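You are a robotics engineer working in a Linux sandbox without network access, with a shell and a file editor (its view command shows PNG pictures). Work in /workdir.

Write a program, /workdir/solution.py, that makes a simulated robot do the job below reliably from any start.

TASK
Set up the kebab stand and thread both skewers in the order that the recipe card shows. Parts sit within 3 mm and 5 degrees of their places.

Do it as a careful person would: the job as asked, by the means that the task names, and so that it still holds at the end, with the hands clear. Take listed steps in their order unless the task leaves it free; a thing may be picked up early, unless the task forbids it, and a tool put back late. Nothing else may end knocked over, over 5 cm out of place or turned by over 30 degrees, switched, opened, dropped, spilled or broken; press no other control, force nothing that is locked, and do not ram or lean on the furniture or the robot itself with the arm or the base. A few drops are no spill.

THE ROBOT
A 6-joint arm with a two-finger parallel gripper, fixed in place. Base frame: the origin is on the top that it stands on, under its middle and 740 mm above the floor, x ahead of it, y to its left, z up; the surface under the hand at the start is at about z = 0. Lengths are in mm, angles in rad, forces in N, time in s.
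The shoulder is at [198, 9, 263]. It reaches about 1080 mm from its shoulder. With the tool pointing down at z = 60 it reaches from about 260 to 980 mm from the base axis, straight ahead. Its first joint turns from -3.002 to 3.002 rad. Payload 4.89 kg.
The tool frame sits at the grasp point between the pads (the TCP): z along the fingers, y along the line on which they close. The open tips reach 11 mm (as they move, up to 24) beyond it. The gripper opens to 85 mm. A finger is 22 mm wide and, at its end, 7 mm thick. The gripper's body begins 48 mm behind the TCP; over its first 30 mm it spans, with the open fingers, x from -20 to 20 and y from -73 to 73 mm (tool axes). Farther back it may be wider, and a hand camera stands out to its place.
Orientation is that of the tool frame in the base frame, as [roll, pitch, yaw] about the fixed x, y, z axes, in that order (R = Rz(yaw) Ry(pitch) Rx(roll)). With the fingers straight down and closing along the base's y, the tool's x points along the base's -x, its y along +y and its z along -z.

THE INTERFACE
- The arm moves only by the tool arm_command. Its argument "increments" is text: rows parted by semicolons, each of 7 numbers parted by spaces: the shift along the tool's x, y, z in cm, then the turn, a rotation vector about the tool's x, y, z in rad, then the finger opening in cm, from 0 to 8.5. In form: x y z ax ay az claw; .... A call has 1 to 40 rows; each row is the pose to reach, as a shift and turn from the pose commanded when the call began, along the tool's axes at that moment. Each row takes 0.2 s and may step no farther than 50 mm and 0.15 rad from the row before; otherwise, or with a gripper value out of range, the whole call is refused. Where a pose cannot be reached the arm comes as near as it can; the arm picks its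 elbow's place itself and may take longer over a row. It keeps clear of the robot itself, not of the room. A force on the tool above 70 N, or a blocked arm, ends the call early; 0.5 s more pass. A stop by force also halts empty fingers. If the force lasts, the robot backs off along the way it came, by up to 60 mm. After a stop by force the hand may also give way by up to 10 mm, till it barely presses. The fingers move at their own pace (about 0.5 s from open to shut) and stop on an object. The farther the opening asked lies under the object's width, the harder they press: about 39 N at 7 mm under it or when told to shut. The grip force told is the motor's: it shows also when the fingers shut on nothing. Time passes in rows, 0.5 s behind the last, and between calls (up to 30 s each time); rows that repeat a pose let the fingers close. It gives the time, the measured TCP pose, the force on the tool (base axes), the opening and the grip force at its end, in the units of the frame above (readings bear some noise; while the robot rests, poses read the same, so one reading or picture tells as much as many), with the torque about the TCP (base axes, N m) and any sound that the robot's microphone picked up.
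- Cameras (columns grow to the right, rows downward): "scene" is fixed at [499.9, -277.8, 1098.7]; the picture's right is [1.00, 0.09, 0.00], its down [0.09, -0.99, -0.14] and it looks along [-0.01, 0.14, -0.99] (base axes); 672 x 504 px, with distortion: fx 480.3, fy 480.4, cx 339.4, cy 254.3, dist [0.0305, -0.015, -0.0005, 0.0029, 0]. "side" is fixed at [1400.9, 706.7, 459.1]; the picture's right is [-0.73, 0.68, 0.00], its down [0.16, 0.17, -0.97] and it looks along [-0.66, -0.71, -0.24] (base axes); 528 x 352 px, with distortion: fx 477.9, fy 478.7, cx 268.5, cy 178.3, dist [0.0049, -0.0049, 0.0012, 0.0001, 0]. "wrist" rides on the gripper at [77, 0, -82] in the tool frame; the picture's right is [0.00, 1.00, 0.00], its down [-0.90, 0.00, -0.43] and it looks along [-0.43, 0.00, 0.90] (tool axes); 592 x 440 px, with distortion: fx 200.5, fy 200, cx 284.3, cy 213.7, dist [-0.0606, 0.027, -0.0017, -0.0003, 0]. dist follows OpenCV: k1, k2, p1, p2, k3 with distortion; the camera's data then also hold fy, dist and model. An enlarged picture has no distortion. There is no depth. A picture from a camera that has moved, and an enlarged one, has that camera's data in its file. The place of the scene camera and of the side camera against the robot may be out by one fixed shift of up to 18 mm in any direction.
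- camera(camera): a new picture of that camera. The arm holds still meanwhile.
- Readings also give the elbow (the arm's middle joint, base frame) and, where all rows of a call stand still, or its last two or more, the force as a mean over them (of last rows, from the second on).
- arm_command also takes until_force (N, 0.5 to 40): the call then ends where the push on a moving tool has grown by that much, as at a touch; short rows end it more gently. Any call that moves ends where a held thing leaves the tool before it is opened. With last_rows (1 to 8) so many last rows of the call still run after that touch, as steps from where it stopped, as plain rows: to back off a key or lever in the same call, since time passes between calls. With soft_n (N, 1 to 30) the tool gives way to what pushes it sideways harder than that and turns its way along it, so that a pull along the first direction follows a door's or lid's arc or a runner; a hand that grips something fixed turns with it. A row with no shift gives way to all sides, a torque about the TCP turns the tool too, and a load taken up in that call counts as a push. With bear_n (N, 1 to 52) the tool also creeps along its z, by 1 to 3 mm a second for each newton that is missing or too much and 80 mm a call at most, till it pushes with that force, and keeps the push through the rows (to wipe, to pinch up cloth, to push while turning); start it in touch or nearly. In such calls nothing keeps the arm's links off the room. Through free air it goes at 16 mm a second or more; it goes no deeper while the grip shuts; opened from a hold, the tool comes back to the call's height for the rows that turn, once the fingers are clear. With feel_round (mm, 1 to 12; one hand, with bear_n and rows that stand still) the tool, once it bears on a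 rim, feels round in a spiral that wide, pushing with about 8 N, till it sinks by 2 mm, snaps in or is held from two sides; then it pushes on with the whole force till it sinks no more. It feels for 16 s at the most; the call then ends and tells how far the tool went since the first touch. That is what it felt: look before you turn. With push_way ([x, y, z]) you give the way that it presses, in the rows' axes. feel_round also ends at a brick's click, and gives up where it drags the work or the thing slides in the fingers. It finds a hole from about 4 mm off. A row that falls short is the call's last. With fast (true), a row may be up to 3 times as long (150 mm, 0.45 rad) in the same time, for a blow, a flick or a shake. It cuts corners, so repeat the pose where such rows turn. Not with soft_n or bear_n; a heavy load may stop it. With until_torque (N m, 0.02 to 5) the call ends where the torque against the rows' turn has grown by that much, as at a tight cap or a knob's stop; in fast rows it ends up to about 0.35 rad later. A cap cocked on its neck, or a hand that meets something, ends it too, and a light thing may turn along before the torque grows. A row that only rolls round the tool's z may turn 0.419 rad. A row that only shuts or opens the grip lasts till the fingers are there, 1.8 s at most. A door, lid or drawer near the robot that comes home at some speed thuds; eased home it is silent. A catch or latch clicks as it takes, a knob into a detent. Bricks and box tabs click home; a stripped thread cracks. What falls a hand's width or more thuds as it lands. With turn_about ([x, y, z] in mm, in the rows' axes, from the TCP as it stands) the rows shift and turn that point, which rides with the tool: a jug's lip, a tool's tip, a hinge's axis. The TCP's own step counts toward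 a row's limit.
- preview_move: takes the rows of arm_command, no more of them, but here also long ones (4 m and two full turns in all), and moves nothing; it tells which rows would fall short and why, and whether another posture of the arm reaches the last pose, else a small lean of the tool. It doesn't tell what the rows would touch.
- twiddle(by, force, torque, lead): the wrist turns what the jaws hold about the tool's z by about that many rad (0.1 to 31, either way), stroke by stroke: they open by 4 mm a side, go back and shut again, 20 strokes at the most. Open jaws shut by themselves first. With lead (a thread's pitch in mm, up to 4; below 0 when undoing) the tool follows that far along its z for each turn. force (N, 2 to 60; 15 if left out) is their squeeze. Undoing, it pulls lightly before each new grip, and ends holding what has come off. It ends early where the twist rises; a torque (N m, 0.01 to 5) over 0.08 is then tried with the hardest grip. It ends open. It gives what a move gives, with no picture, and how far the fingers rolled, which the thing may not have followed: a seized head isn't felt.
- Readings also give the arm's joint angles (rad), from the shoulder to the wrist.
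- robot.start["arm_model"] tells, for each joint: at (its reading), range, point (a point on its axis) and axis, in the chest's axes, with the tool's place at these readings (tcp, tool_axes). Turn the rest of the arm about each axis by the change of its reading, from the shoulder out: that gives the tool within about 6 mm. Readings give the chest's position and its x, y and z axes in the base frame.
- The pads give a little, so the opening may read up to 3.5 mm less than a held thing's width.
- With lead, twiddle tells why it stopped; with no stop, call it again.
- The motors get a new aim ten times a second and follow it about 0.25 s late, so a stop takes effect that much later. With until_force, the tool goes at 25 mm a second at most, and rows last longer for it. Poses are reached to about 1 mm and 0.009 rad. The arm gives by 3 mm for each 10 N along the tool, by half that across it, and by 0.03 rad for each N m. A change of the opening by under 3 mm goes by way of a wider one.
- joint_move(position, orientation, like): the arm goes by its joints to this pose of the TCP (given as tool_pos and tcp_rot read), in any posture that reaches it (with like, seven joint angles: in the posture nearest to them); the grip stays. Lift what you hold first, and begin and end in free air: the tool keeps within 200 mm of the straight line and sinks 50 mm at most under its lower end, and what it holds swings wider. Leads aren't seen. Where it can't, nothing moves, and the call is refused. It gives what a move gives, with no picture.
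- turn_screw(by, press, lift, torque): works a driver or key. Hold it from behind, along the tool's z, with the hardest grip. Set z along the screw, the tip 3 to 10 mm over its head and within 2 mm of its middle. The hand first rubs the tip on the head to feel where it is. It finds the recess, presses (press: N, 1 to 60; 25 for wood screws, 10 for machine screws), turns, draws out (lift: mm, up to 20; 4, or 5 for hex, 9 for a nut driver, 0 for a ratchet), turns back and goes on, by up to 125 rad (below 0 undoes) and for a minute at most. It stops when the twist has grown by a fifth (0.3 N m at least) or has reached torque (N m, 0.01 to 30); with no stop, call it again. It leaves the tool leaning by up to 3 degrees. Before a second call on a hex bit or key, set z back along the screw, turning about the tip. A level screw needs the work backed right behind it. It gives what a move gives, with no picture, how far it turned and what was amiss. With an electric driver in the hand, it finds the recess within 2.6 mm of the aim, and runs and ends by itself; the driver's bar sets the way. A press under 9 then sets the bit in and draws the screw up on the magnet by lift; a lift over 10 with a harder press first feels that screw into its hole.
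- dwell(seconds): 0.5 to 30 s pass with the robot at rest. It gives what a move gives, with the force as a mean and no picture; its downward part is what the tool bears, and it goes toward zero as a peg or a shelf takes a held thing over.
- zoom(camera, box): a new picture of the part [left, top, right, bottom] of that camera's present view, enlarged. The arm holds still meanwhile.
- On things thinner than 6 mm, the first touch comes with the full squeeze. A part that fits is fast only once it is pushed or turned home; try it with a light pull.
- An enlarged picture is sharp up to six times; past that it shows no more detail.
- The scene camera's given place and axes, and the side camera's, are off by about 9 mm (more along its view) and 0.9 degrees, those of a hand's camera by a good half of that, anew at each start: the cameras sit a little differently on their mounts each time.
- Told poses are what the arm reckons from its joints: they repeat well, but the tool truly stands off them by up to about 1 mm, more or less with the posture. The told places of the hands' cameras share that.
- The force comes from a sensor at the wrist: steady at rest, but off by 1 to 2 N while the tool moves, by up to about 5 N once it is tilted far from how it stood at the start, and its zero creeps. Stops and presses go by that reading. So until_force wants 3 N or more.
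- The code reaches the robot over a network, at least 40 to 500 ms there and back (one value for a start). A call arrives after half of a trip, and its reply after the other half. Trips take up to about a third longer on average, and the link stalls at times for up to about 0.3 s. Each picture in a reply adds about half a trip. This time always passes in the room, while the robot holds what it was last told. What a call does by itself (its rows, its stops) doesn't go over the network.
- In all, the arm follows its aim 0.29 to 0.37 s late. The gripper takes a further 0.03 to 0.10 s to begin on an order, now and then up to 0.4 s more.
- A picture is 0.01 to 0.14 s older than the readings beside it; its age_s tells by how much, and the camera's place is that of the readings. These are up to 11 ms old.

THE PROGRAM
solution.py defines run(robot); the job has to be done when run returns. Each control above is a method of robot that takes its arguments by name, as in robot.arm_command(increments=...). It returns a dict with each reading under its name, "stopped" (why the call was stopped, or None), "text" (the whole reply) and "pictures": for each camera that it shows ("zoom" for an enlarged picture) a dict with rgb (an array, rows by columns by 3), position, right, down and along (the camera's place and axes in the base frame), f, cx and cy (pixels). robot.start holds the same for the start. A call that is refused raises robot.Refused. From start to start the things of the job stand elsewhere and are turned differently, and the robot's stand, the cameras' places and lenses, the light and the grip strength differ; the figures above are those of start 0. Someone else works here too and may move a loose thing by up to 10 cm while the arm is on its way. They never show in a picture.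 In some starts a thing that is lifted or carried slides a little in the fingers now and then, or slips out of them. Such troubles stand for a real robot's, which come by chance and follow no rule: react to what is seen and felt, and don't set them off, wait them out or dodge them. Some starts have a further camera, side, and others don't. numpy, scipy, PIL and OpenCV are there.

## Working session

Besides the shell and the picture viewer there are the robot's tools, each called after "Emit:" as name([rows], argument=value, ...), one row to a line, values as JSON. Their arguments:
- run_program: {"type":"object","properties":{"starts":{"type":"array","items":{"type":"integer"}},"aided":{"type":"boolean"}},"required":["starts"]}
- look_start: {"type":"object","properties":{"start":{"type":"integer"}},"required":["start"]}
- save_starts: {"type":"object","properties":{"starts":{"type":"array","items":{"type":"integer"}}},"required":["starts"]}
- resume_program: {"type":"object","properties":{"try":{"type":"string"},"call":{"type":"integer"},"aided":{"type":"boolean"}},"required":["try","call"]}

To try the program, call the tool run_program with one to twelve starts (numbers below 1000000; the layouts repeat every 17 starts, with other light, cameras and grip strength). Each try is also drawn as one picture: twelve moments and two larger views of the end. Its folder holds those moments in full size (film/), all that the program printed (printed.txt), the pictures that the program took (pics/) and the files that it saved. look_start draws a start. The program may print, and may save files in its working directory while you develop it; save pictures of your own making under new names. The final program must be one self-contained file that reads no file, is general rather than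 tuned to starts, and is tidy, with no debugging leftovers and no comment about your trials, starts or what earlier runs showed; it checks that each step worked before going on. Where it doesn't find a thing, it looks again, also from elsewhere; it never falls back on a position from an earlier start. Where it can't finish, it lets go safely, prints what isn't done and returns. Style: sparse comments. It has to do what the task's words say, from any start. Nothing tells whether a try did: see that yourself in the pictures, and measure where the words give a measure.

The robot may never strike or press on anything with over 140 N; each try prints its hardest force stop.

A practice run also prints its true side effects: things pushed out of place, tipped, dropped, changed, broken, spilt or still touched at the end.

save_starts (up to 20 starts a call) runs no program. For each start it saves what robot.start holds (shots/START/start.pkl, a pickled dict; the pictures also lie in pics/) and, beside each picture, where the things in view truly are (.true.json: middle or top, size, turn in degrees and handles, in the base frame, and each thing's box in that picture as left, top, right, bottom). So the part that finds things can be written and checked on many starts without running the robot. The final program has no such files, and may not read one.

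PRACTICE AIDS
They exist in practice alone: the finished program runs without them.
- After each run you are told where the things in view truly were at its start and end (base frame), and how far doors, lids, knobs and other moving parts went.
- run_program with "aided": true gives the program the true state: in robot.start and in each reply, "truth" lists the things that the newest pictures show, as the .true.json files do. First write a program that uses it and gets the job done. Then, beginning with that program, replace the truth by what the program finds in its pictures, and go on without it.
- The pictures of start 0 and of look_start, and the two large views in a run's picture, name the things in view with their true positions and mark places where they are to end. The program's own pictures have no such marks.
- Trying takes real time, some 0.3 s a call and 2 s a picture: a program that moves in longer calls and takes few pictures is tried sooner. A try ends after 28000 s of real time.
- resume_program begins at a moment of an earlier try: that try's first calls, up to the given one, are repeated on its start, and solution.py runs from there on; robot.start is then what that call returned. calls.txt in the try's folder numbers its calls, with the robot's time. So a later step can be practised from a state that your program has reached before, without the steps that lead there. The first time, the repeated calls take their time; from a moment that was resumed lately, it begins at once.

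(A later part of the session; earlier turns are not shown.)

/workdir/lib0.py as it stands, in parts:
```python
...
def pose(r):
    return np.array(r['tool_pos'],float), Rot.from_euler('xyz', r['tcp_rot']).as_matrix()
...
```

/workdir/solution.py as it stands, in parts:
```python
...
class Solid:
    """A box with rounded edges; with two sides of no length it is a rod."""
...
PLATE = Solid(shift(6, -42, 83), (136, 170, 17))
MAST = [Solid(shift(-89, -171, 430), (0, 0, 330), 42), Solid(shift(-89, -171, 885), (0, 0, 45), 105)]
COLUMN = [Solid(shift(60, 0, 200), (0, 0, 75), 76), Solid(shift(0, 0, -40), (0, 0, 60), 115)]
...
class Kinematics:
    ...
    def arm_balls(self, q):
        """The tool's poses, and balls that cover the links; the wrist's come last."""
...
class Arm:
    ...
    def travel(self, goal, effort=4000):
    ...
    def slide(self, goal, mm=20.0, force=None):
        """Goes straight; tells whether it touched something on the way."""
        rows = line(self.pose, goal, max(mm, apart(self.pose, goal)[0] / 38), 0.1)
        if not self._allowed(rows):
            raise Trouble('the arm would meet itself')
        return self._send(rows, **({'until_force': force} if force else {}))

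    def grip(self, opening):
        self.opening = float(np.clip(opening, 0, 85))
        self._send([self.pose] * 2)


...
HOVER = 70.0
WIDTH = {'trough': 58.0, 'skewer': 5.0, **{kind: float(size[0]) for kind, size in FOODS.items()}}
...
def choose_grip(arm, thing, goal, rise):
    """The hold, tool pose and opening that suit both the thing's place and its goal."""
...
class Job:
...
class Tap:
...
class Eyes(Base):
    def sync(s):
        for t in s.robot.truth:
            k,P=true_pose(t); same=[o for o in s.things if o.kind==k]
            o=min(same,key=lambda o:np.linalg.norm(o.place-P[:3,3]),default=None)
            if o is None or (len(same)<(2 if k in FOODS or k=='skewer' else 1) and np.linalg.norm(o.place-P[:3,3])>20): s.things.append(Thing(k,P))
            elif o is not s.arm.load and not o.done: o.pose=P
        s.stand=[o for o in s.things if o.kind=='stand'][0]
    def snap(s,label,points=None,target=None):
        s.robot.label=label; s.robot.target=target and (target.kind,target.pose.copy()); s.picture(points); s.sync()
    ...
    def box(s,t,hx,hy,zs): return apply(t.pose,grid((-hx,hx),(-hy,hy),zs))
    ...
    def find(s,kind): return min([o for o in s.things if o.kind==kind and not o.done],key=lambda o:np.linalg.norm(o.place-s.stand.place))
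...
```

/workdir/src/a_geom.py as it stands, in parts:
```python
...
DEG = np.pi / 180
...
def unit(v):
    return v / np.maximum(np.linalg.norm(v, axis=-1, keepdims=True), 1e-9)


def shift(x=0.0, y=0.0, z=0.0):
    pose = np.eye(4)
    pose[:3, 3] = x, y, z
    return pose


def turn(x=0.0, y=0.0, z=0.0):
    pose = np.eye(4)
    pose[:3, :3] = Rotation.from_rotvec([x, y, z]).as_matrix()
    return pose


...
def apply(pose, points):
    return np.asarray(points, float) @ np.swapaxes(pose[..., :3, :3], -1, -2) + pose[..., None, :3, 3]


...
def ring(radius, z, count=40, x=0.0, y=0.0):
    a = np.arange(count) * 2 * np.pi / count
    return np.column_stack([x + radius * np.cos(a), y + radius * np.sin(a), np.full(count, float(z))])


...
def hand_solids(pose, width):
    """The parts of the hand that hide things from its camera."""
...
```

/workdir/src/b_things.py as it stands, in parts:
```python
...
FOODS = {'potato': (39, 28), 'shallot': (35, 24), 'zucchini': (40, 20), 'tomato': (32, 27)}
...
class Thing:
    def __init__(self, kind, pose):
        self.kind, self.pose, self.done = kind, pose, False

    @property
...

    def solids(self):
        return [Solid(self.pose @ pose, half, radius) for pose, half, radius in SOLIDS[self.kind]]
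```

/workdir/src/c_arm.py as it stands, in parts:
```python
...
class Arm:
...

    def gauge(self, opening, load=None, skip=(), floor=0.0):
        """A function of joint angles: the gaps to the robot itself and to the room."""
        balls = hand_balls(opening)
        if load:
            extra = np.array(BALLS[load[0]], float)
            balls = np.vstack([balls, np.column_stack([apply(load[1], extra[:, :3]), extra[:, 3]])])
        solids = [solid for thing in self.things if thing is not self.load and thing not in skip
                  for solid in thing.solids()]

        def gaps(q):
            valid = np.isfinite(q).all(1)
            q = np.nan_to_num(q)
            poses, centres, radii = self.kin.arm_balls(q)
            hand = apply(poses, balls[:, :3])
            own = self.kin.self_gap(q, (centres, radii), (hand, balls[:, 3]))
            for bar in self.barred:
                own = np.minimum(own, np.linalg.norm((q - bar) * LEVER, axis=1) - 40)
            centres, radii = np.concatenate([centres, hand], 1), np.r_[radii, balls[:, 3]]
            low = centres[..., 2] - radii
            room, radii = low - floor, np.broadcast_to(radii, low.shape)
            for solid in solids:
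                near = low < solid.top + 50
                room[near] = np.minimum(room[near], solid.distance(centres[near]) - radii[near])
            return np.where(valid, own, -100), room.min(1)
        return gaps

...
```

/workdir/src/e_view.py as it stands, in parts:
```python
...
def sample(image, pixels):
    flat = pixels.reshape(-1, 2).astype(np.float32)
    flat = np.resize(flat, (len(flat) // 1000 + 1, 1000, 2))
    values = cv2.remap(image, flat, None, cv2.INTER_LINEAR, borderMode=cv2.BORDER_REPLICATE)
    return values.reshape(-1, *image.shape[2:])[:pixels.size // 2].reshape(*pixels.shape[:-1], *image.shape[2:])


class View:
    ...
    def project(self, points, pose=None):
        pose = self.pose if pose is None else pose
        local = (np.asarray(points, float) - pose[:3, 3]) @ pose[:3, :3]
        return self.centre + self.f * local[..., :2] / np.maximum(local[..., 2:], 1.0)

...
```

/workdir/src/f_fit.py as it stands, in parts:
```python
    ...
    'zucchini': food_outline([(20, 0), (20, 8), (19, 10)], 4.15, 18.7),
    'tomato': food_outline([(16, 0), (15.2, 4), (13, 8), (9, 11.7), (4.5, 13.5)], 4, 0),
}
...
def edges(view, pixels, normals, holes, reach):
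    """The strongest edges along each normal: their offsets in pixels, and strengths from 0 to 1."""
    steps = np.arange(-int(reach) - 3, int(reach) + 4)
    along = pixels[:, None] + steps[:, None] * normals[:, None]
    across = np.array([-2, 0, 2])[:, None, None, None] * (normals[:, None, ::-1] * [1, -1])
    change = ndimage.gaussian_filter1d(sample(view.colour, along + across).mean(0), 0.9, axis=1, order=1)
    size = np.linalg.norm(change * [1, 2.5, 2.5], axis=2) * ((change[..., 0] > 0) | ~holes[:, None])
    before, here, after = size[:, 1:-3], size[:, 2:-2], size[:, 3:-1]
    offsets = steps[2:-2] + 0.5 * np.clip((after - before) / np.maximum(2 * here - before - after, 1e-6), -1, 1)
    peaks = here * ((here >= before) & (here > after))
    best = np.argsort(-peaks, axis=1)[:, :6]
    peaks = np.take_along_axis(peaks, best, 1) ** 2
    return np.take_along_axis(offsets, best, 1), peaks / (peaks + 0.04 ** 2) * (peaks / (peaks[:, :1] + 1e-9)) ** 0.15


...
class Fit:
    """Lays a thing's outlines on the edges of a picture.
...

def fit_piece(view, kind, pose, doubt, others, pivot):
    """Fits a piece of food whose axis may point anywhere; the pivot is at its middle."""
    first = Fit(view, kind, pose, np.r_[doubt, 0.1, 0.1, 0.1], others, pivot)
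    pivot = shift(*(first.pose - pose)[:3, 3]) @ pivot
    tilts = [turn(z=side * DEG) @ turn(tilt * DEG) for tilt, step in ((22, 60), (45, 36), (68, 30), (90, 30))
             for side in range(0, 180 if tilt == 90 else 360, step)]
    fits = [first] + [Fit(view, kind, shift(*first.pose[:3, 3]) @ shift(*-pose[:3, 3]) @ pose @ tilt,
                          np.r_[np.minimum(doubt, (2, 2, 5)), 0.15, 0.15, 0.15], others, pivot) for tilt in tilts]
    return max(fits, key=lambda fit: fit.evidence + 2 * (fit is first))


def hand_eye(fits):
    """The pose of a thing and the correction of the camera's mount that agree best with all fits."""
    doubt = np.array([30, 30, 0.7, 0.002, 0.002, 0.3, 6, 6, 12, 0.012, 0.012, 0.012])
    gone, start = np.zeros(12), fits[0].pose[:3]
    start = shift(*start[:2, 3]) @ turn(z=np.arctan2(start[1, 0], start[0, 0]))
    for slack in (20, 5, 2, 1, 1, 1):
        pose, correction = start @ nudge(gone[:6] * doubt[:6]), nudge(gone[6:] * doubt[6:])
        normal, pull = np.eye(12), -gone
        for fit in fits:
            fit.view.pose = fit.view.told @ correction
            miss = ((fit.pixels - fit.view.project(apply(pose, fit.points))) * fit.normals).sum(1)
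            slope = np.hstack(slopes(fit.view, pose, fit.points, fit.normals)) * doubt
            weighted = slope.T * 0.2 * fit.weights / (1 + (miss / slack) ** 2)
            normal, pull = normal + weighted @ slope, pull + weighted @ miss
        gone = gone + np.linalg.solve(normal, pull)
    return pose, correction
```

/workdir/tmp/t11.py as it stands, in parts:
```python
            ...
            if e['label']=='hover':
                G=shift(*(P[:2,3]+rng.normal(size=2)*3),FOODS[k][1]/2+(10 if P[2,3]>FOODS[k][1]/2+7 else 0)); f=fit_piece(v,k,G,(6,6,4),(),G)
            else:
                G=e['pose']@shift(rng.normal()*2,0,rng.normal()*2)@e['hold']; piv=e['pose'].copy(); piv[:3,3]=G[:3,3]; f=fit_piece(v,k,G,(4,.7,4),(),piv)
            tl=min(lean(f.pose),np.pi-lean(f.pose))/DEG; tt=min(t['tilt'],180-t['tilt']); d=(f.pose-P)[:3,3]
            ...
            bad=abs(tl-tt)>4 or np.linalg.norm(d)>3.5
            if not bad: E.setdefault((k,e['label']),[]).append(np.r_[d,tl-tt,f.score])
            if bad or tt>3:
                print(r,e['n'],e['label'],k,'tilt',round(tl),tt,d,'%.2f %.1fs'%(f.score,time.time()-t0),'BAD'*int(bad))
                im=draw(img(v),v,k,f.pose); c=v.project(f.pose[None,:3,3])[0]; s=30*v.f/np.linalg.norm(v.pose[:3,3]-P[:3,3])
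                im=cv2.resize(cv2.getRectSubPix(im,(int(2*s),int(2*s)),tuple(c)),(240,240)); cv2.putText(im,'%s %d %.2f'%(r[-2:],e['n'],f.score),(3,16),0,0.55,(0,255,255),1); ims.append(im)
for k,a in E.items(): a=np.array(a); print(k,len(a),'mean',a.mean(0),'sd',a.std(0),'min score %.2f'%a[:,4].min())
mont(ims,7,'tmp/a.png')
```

View /workdir/tmp/a.png

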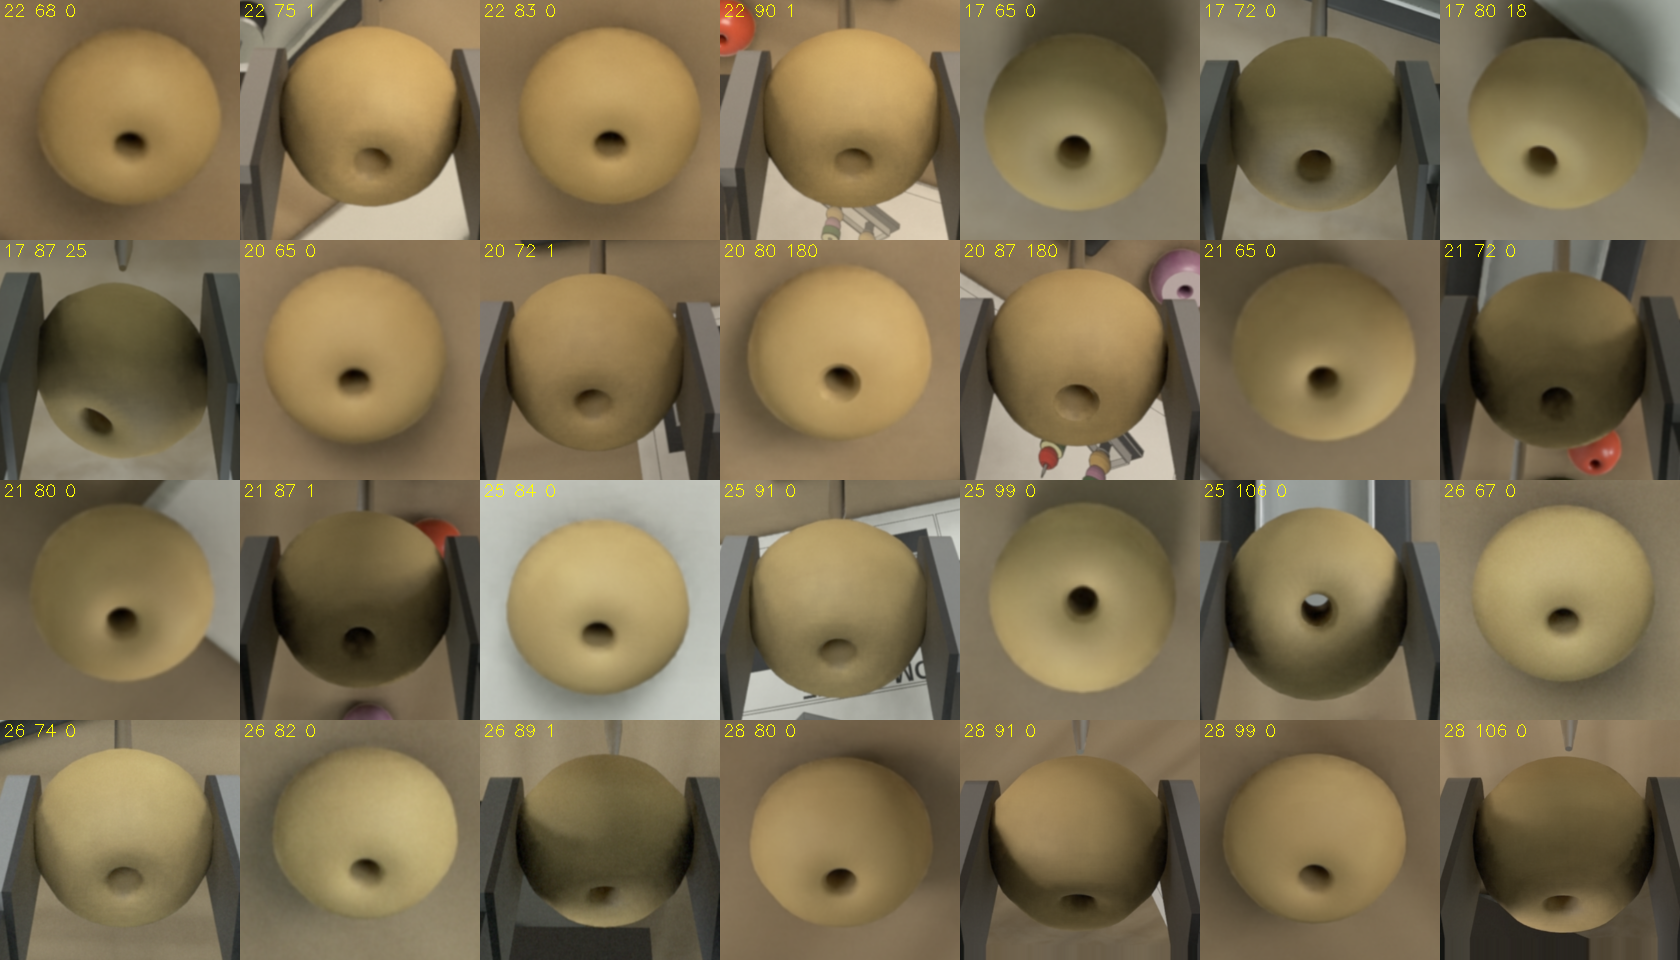

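```bash
cd /workdir && python - <<'EOF'
s=open('src/f_fit.py').read()
a=s.index('def fit_piece'); b=s.index('def hand_eye')
new='''def hollow(view, kind, poses):
    """How well the near mouth of a piece's bore shows as a dark spot, for each pose."""
    facing = (unit(view.pose[:3, 3] - poses[:, :3, 3]) * poses[:, :3, 2]).sum(1)
    poses = np.where(facing[:, None, None] > 0, poses, poses @ turn(np.pi))
    rings = np.vstack([ring(r, FOODS[kind][1] / 2 - 0.5, 12) for r in (1.5, 2.8, 5.5, 6.5)])
    light = (sample(view.colour, view.project(apply(poses, rings))) @ [1, 0.7, 0]).reshape(-1, 2, 2, 12).mean(2)
    return np.tanh((light[:, 1] - light[:, 0]) / 0.2).mean(1) * np.clip(5 * np.abs(facing) - 1.5, 0, 1)


def fit_piece(view, kind, pose, doubt, others, pivot):
    """Fits a piece of food whose axis may point anywhere; the pivot is at its middle."""
    first = Fit(view, kind, pose, np.r_[doubt, 0.05, 0.05, 0.05], others, pivot)
    moved = shift(*(first.pose - pose)[:3, 3])

    def tilted(tilts, step):
        return np.array([moved @ pose @ turn(z=side) @ turn(tilt * DEG) for tilt in tilts
                         for side in np.arange(0, 2 * np.pi, step * DEG / np.sin(tilt * DEG))])

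    fine = tilted(range(4, 91, 4), 4)
    starts = [fine[hollow(view, kind, fine).argmax()], *tilted((25, 50, 70, 85), 28)]
    fits = [first] + [Fit(view, kind, start, np.r_[np.minimum(doubt, (2, 2, 4)), 0.1, 0.1, 0.1], others, moved @ pivot)
                      for start in starts]
    merits = [fit.evidence + 3 * (fit is first) for fit in fits]
    return fits[np.argmax(merits + 25 * hollow(view, kind, np.array([fit.pose for fit in fits])))]


'''
s=s[:a]+new+s[b:]
s=s.replace("((change[..., 0] > 0) | ~holes[:, None])","((change @ [1, 0.7, 0] > 0) | ~holes[:, None])")
open('src/f_fit.py','w').write(s)
EOF
python tmp/t11.py
```

```text
012_start22 128 hover zucchini tilt 4 0 [ 2.09  1.78 -1.37] 0.78 0.8s BAD
012_start22 173 hover tomato tilt 5 0 [-0.58  0.69 -0.11] 0.83 0.5s BAD
013_start17 80 hover potato tilt 18 18 [-0.32  1.31 -0.22] 0.76 0.5s 
013_start17 87 held potato tilt 21 25 [-1.69 -0.04 -1.42] 0.67 0.5s 
013_start17 162 hover zucchini tilt 6 0 [ 1.62 -0.63 -1.93] 0.75 0.7s BAD
013_start17 174 hover zucchini tilt 5 0 [ 1.26 -0.28 -2.05] 0.72 0.7s BAD
013_start20 65 hover potato tilt 6 0 [-0.63  0.97 -1.45] 0.68 0.5s BAD
013_start20 170 hover tomato tilt 5 0 [-1.6   0.13 -2.15] 0.81 0.6s BAD
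013_start21 153 hover zucchini tilt 18 19 [-0.85 -0.33  0.28] 0.87 0.8s 
013_start21 160 held zucchini tilt 21 21 [-0.1  -0.46  0.83] 0.87 0.7s 
013_start21 173 hover zucchini tilt 78 78 [-0.85 -1.05 -0.58] 0.48 0.7s 
013_start21 186 hover zucchini tilt 75 74 [-0.85 -1.24  0.22] 0.48 0.7s 
013_start21 199 hover tomato tilt 6 0 [-0.47 -0.09 -0.52] 0.78 0.5s BAD
013_start21 214 hover tomato tilt 6 0 [-0.   -2.41 -4.64] 0.81 0.7s BAD
013_start21 221 held tomato tilt 8 1 [-1.51 -0.2   0.59] 0.84 0.5s BAD
013_start26 89 held potato tilt 5 1 [ 0.43  1.62 -0.93] 0.57 0.5s BAD
013_start26 162 hover tomato tilt 4 0 [-1.33  0.64 -1.53] 0.82 0.5s BAD
013_start26 169 held tomato tilt 6 2 [1.14 1.15 1.8 ] 0.75 0.5s BAD
013_start28 106 held potato tilt 6 0 [-0.39  0.92 -0.8 ] 0.62 0.6s BAD
013_start28 173 hover zucchini tilt 30 30 [-0.63  0.32 -0.84] 0.90 0.7s 
013_start28 180 held zucchini tilt 44 39 [-3.06 -1.82  7.74] 0.52 0.7s BAD
013_start28 210 hover tomato tilt 49 48 [-0.42 -0.58 -2.16] 0.79 0.6s 
013_start28 217 held tomato tilt 49 48 [-0.63 -1.17  0.6 ] 0.75 0.8s 
('potato', 'hover') 13 mean [-0.48  0.16  0.53  1.85  0.75] sd [1.11 1.1  0.64 1.03 0.03] min score 0.71
('potato', 'held') 12 mean [-0.55  0.12  0.34  0.95  0.71] sd [0.81 1.09 0.62 1.48 0.05] min score 0.61
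('shallot', 'hover') 14 mean [-0.71  0.1   0.87  0.42  0.87] sd [0.77 0.94 0.93 0.21 0.03] min score 0.83
('shallot', 'held') 13 mean [-0.2   0.29  0.05  0.55  0.84] sd [0.65 1.01 0.69 0.46 0.02] min score 0.80
('zucchini', 'held') 11 mean [0.26 0.82 0.08 0.59 0.85] sd [0.7  1.01 0.92 0.53 0.03] min score 0.81
('zucchini', 'hover') 15 mean [-0.76 -0.11  0.44  0.73  0.79] sd [0.76 0.81 0.81 0.89 0.13] min score 0.48
('tomato', 'hover') 7 mean [-0.05 -0.17 -1.39  1.76  0.8 ] sd [1.17 0.7  0.99 0.82 0.03] min score 0.74
('tomato', 'held') 10 mean [-0.15  0.86  0.2   1.9   0.76] sd [0.46 1.22 1.04 1.07 0.03] min score 0.71
```

View /workdir/tmp/a.png

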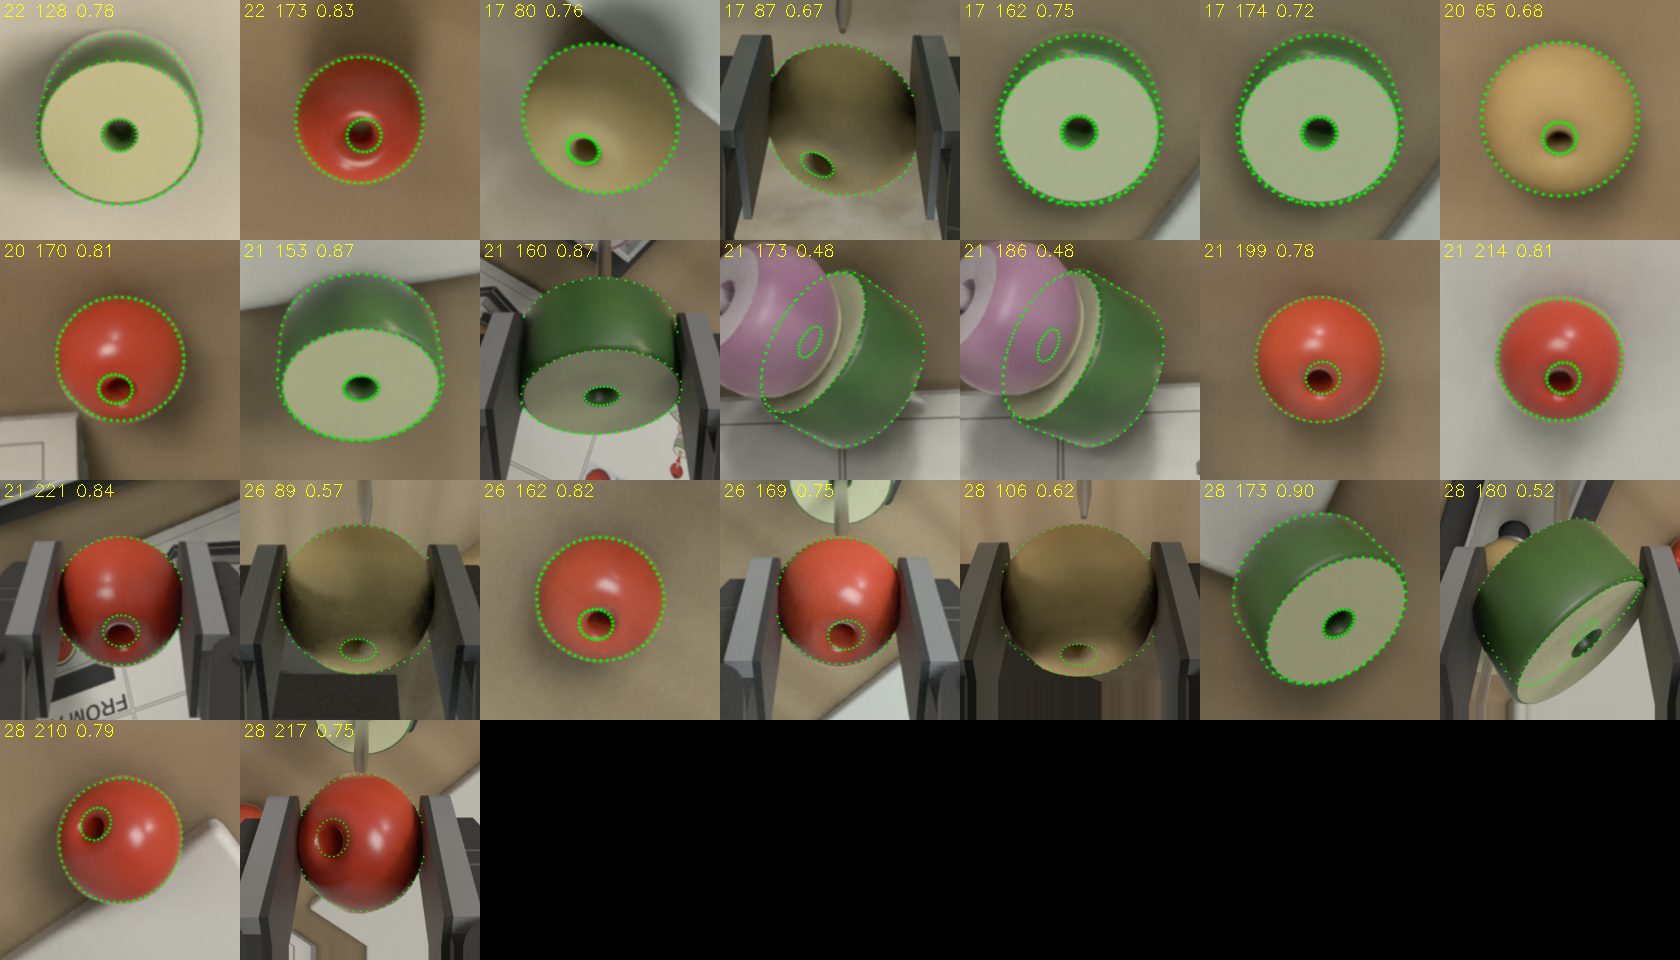

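```bash
cd /workdir && cp solution.py old/solution_aided.py && cat >> solution.py <<'EOF'

def run(robot):
    tap=Tap(robot); job=Job(tap); tap.job=job; arm,eyes=job.arm,job.eyes
    eyes.sync()
    arm.slide(shift(z=max(380 - arm.pose[2, 3], 1)) @ arm.pose, 35)
    eyes.snap('x')
    for kind in ('tomato','potato','shallot','zucchini'):
        thing=eyes.find(kind)
        hold,pose,opening=choose_grip(arm,thing,thing.pose,50)
        arm.opening=opening; arm.travel(shift(z=HOVER)@pose); arm.slide(pose,8,force=8)
        W=WIDTH[kind]
        for d in (0,1,2,3,4,6,10,20,0,1,2,3,4,6):
            arm.grip(W+4); arm.grip(W-d); print(kind,W,'cmd',W-d,'width',arm.width,'force',arm.squeeze)
        arm.grip(opening); arm.slide(shift(z=HOVER)@pose)
        eyes.snap('after',eyes.box(thing,30,30,(0,)),thing)
    pickle.dump(tap.log,open('log.pkl','wb'))
EOF
```

```text
(no output)
```

Emit:
run_program(starts=[22], aided=true)

```text
start 22: the program ran to its end; ended at 194 s after 134 calls; force stops 0; side effects: none; picture: runs/014_start22/film.png
truly, at the start (base frame, mm): iron kebab stand middle [496.0, -137.0, 18.0], turned -88.0 degrees; drip trough middle [295.0, -109.0, 9.0], turned -84.0 degrees; steel skewer middle [201.0, -140.0, 77.0], turned 156.0 degrees; baby potato middle [532.0, -306.0, 14.0], turned -65.0 degrees; shallot chunk middle [763.0, -403.0, 12.0], turned 180.0 degrees; zucchini round middle [891.0, -235.0, 10.0], turned -58.0 degrees; cherry tomato middle [840.0, -383.0, 14.0], turned -85.0 degrees; steel skewer middle [168.0, -213.0, 77.0], turned 156.0 degrees; baby potato middle [317.0, -282.0, 14.0], turned -27.0 degrees; shallot chunk middle [836.0, -174.0, 12.0], turned 87.0 degrees; zucchini round middle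 [731.0, -214.0, 20.0], turned -22.0 degrees; cherry tomato middle [468.0, -286.0, 14.0], turned 167.0 degrees; kebab recipe card middle [445.0, -452.0, 133.0], turned 180.0 degrees; skewer holder middle [185.0, -177.0, 13.0], turned 156.0 degrees
truly, at the end (base frame, mm): iron kebab stand middle [496.0, -137.0, 18.0], turned -88.0 degrees; drip trough middle [295.0, -109.0, 9.0], turned -84.0 degrees; steel skewer middle [201.0, -140.0, 77.0], turned 156.0 degrees; baby potato middle [531.0, -306.0, 14.0], turned -66.0 degrees; shallot chunk middle [763.0, -403.0, 12.0], turned 180.0 degrees; zucchini round middle [891.0, -235.0, 10.0], turned -58.0 degrees; cherry tomato middle [840.0, -383.0, 14.0], turned -85.0 degrees; steel skewer middle [168.0, -213.0, 77.0], turned 156.0 degrees; baby potato middle [317.0, -282.0, 14.0], turned -27.0 degrees; shallot chunk middle [836.0, -174.0, 12.0], turned 86.0 degrees; zucchini round middle [730.0, -214.0, 20.0], turned -23.0 degrees; cherry tomato middle [468.0, -286.0, 14.0], turned 168.0 degrees; white prep board middle [719.0, -190.0, 5.0], turned -180.0 degrees; kebab recipe card middle [445.0, -452.0, 133.0], turned 180.0 degrees
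 32.0 cmd 32.0 width 32.3 force 0.1
tomato 32.0 cmd 31.0 width 31.2 force 0.0
tomato 32.0 cmd 30.0 width 30.4 force 0.1
tomato 32.0 cmd 29.0 width 29.3 force 0.4
   stop: stopped in row 2: the held thing left the tool; the commanded pose is now the measured one 29.3 2.7
tomato 32.0 cmd 28.0 width 29.3 force 2.7
tomato 32.0 cmd 26.0 width 28.8 force 9.5
potato 39.0 cmd 39.0 width 39.2 force 0.0
potato 39.0 cmd 38.0 width 38.4 force 1.1
   stop: stopped in row 2: the held thing left the tool; the commanded pose is now the measured one 38.4 2.0
potato 39.0 cmd 37.0 width 38.4 force 2.0
potato 39.0 cmd 36.0 width 37.9 force 4.1
potato 39.0 cmd 35.0 width 37.9 force 7.0
potato 39.0 cmd 33.0 width 37.2 force 14.2
potato 39.0 cmd 29.0 width 36.8 force 24.9
potato 39.0 cmd 19.0 width 36.8 force 25.6
potato 39.0 cmd 39.0 width 38.8 force 0.0
potato 39.0 cmd 38.0 width 38.4 force 0.7
   stop: stopped in row 2: the held thing left the tool; the commanded pose is now the measured one 38.4 1.7
potato 39.0 cmd 37.0 width 38.4 force 1.7
potato 39.0 cmd 36.0 width 37.9 force 4.0
potato 39.0 cmd 35.0 width 37.7 force 9.1
potato 39.0 cmd 33.0 width 37.2 force 14.0
shallot 35.0 cmd 35.0 width 34.9 force 0.0
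shallot 35.0 cmd 34.0 width 34.4 force 0.9
   stop: stopped in row 2: the held thing left the tool; the commanded pose is now the measured one 34.4 2.0
shallot 35.0 cmd 33.0 width 34.4 force 2.0
shallot 35.0 cmd 32.0 width 34.0 force 4.1
shallot 35.0 cmd 31.0 width 33.6 force 6.7
shallot 35.0 cmd 29.0 width 33.2 force 14.8
shallot 35.0 cmd 25.0 width 32.8 force 24.6
shallot 35.0 cmd 15.0 width 32.8 force 26.0
shallot 35.0 cmd 35.0 width 34.9 force 0.1
shallot 35.0 cmd 34.0 width 34.4 force 1.2
shallot 35.0 cmd 33.0 width 34.0 force 2.1
shallot 35.0 cmd 32.0 width 34.0 force 3.6
shallot 35.0 cmd 31.0 width 33.6 force 7.5
shallot 35.0 cmd 29.0 width 33.2 force 13.7
zucchini 40.0 cmd 40.0 width 40.5 force 0.0
zucchini 40.0 cmd 39.0 width 39.6 force 0.1
zucchini 40.0 cmd 38.0 width 38.4 force 0.1
zucchini 40.0 cmd 37.0 width 37.9 force 1.7
zucchini 40.0 cmd 36.0 width 37.7 force 3.9
zucchini 40.0 cmd 34.0 width 37.2 force 11.9
zucchini 40.0 cmd 30.0 width 36.4 force 24.4
zucchini 40.0 cmd 20.0 width 36.4 force 25.9
zucchini 40.0 cmd 40.0 width 40.7 force 0.0
zucchini 40.0 cmd 39.0 width 38.8 force 0.1
zucchini 40.0 cmd 38.0 width 37.9 force 0.6
zucchini 40.0 cmd 37.0 width 37.9 force 1.3
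zucchini 40.0 cmd 36.0 width 37.7 force 3.4
zucchini 40.0 cmd 34.0 width 37.2 force 10.6
```

```bash
cd /workdir && cp old/solution_aided.py solution.py && python - <<'EOF'
import re
def sub(f,a,b):
    s=open(f).read(); assert a in s,(f,a); open(f,'w').write(s.replace(a,b))
sub('src/b_things.py','''    def __init__(self, kind, pose):
        self.kind, self.pose, self.done = kind, pose, False
''','''    """The doubt tells by how much the pose may be off; the seat is where it sits on the stand, once it does."""

    def __init__(self, kind, pose, doubt=0.0):
        self.kind, self.pose, self.doubt, self.seat = kind, pose, doubt, None
''')
sub('src/c_arm.py','''    def gauge(self''','''    def solids(self):
        _, centres, radii = self.kin.arm_balls(self.q[None])
        links = [Solid(shift(*centre), (0, 0, 0), 0.8 * radius) for centre, radius in zip(centres[0], radii)]
        return hand_solids(self.pose, self.width) + links + MAST + COLUMN + [PLATE]

    def gauge(self''')
sub('src/f_fit.py',"(4.5, 13.5)], 4, 0)","(4.5, 13.5)], 3.6, 0)")
s=open('src/f_fit.py').read()
a=s.index('def fit_piece'); b=s.index('def hand_eye')
new='''def fit_piece(view, kind, pose, doubt, others, pivot):
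    """Fits a piece of food: near the given pose, unless another way of lying fits clearly better."""
    first = Fit(view, kind, pose, doubt, others, pivot)
    moved = shift(*(first.pose - pose)[:3, 3])

    def tilted(tilts, step):
        return np.array([moved @ pose @ turn(z=side) @ turn(tilt * DEG) for tilt in tilts
                         for side in np.arange(0, 2 * np.pi, step * DEG / np.sin(tilt * DEG))])

    fine = tilted(range(2, 91, 4), 4)
    starts = [fine[hollow(view, kind, fine).argmax()], *tilted((25, 50, 70, 85), 28)]
    fits = [first] + [Fit(view, kind, start, (2, min(doubt[1], 2), 4, 0.1, 0.1, 0.1), others, moved @ pivot)
                      for start in starts]
    merits = [fit.evidence + 10 * (fit is first) for fit in fits] + 25 * hollow(view, kind, np.array([fit.pose for fit in fits]))
    fits[merits.argmax()].gain = merits[1:].max() - merits[0] + 10
    return fits[merits.argmax()]


'''
open('src/f_fit.py','w').write(s[:a]+new+s[b:])
EOF
sed -i 's/f=fit_piece(v,k,G,(6,6,4),(),G)/f=fit_piece(v,k,G,(6,6,.5,.01,.01,.01),(),G)/; s/f=fit_piece(v,k,G,(4,.7,4),(),piv)/f=fit_piece(v,k,G,(3,.7,3,.03,.04,.03),(),piv)/; s/tl-tt,f.score\]/tl-tt,f.score,f.gain]/; s/%(f.score,time.time()-t0),/%(f.score,time.time()-t0),round(f.gain,1),/; s/%a\[:,4\].min())/%a[:,4].min(),np.sort(a[:,5])[-5:])/' tmp/t11.py && python tmp/t11.py
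```

```text
013_start17 80 hover potato tilt 18 18 [-0.29  1.27 -0.11] 0.76 0.5s 44.8 
013_start17 87 held potato tilt 20 25 [-0.87 -0.27 -2.27] 0.66 0.5s 56.5 BAD
013_start21 153 hover zucchini tilt 19 19 [-0.99 -0.3   0.52] 0.88 0.6s 74.5 
013_start21 160 held zucchini tilt 21 21 [-0.   -0.49  0.72] 0.87 0.6s 80.6 
013_start21 173 hover zucchini tilt 42 78 [-0.5   0.38  2.43] 0.50 0.7s 36.2 BAD
013_start21 186 hover zucchini tilt 74 74 [-0.96 -0.72  0.95] 0.49 0.6s 39.9 
013_start21 214 hover tomato tilt 4 0 [-0.03 -2.38 -4.54] 0.83 0.5s 10.9 BAD
013_start28 106 held potato tilt 5 0 [-0.32  0.89 -0.85] 0.62 0.5s 0.9 BAD
013_start28 173 hover zucchini tilt 30 30 [-0.57  0.42 -0.67] 0.90 0.6s 111.0 
013_start28 180 held zucchini tilt 40 39 [-1.16 -1.22  2.24] 0.89 0.6s 97.8 
013_start28 210 hover tomato tilt 43 48 [-0.31 -0.84 -2.95] 0.82 0.5s 47.9 BAD
013_start28 217 held tomato tilt 45 48 [-0.54 -1.18  0.41] 0.82 0.5s 52.8 
('potato', 'hover') 14 mean [-0.38  0.2   0.14  0.42  0.72  5.63] sd [ 1.04  1.03  0.2   0.28  0.04 11.01] min score 0.66 [ 4.36  4.44  4.87  6.13 44.78]
('potato', 'held') 12 mean [-0.48  0.21  0.63  1.01  0.7   0.31] sd [0.77 1.11 0.57 0.84 0.06 0.58] min score 0.59 [0.31 0.8  0.81 0.89 1.55]
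('shallot', 'hover') 14 mean [-0.53  0.08  0.36  0.2   0.86  2.2 ] sd [0.77 0.85 0.39 0.11 0.03 1.77] min score 0.81 [2.73 3.01 4.23 4.79 6.03]
('shallot', 'held') 13 mean [-0.2   0.28  0.06  0.51  0.84  0.43] sd [0.65 1.01 0.7  0.44 0.02 0.72] min score 0.80 [0.95 0.96 0.96 1.35 1.6 ]
('zucchini', 'hover') 17 mean [-0.62  0.26  0.35  0.22  0.8  15.15] sd [ 0.77  0.92  0.35  0.12  0.08 30.34] min score 0.49 [  3.03   3.82  39.93  74.47 111.03]
('zucchini', 'held') 12 mean [ 0.13  0.64  0.26  0.63  0.85 16.09] sd [ 0.78  1.13  1.07  0.53  0.03 32.88] min score 0.79 [ 2.34  2.53  4.   80.55 97.75]
('tomato', 'hover') 10 mean [-0.51  0.23 -0.69  0.33  0.79  3.98] sd [1.03 0.73 0.27 0.08 0.02 1.84] min score 0.73 [4.3  4.98 5.62 5.94 6.86]
('tomato', 'held') 12 mean [0.01 0.76 0.11 0.16 0.79 5.97] sd [ 0.64  1.1   1.    1.09  0.05 14.21] min score 0.71 [ 2.71  2.81  3.01  5.48 52.76]
```

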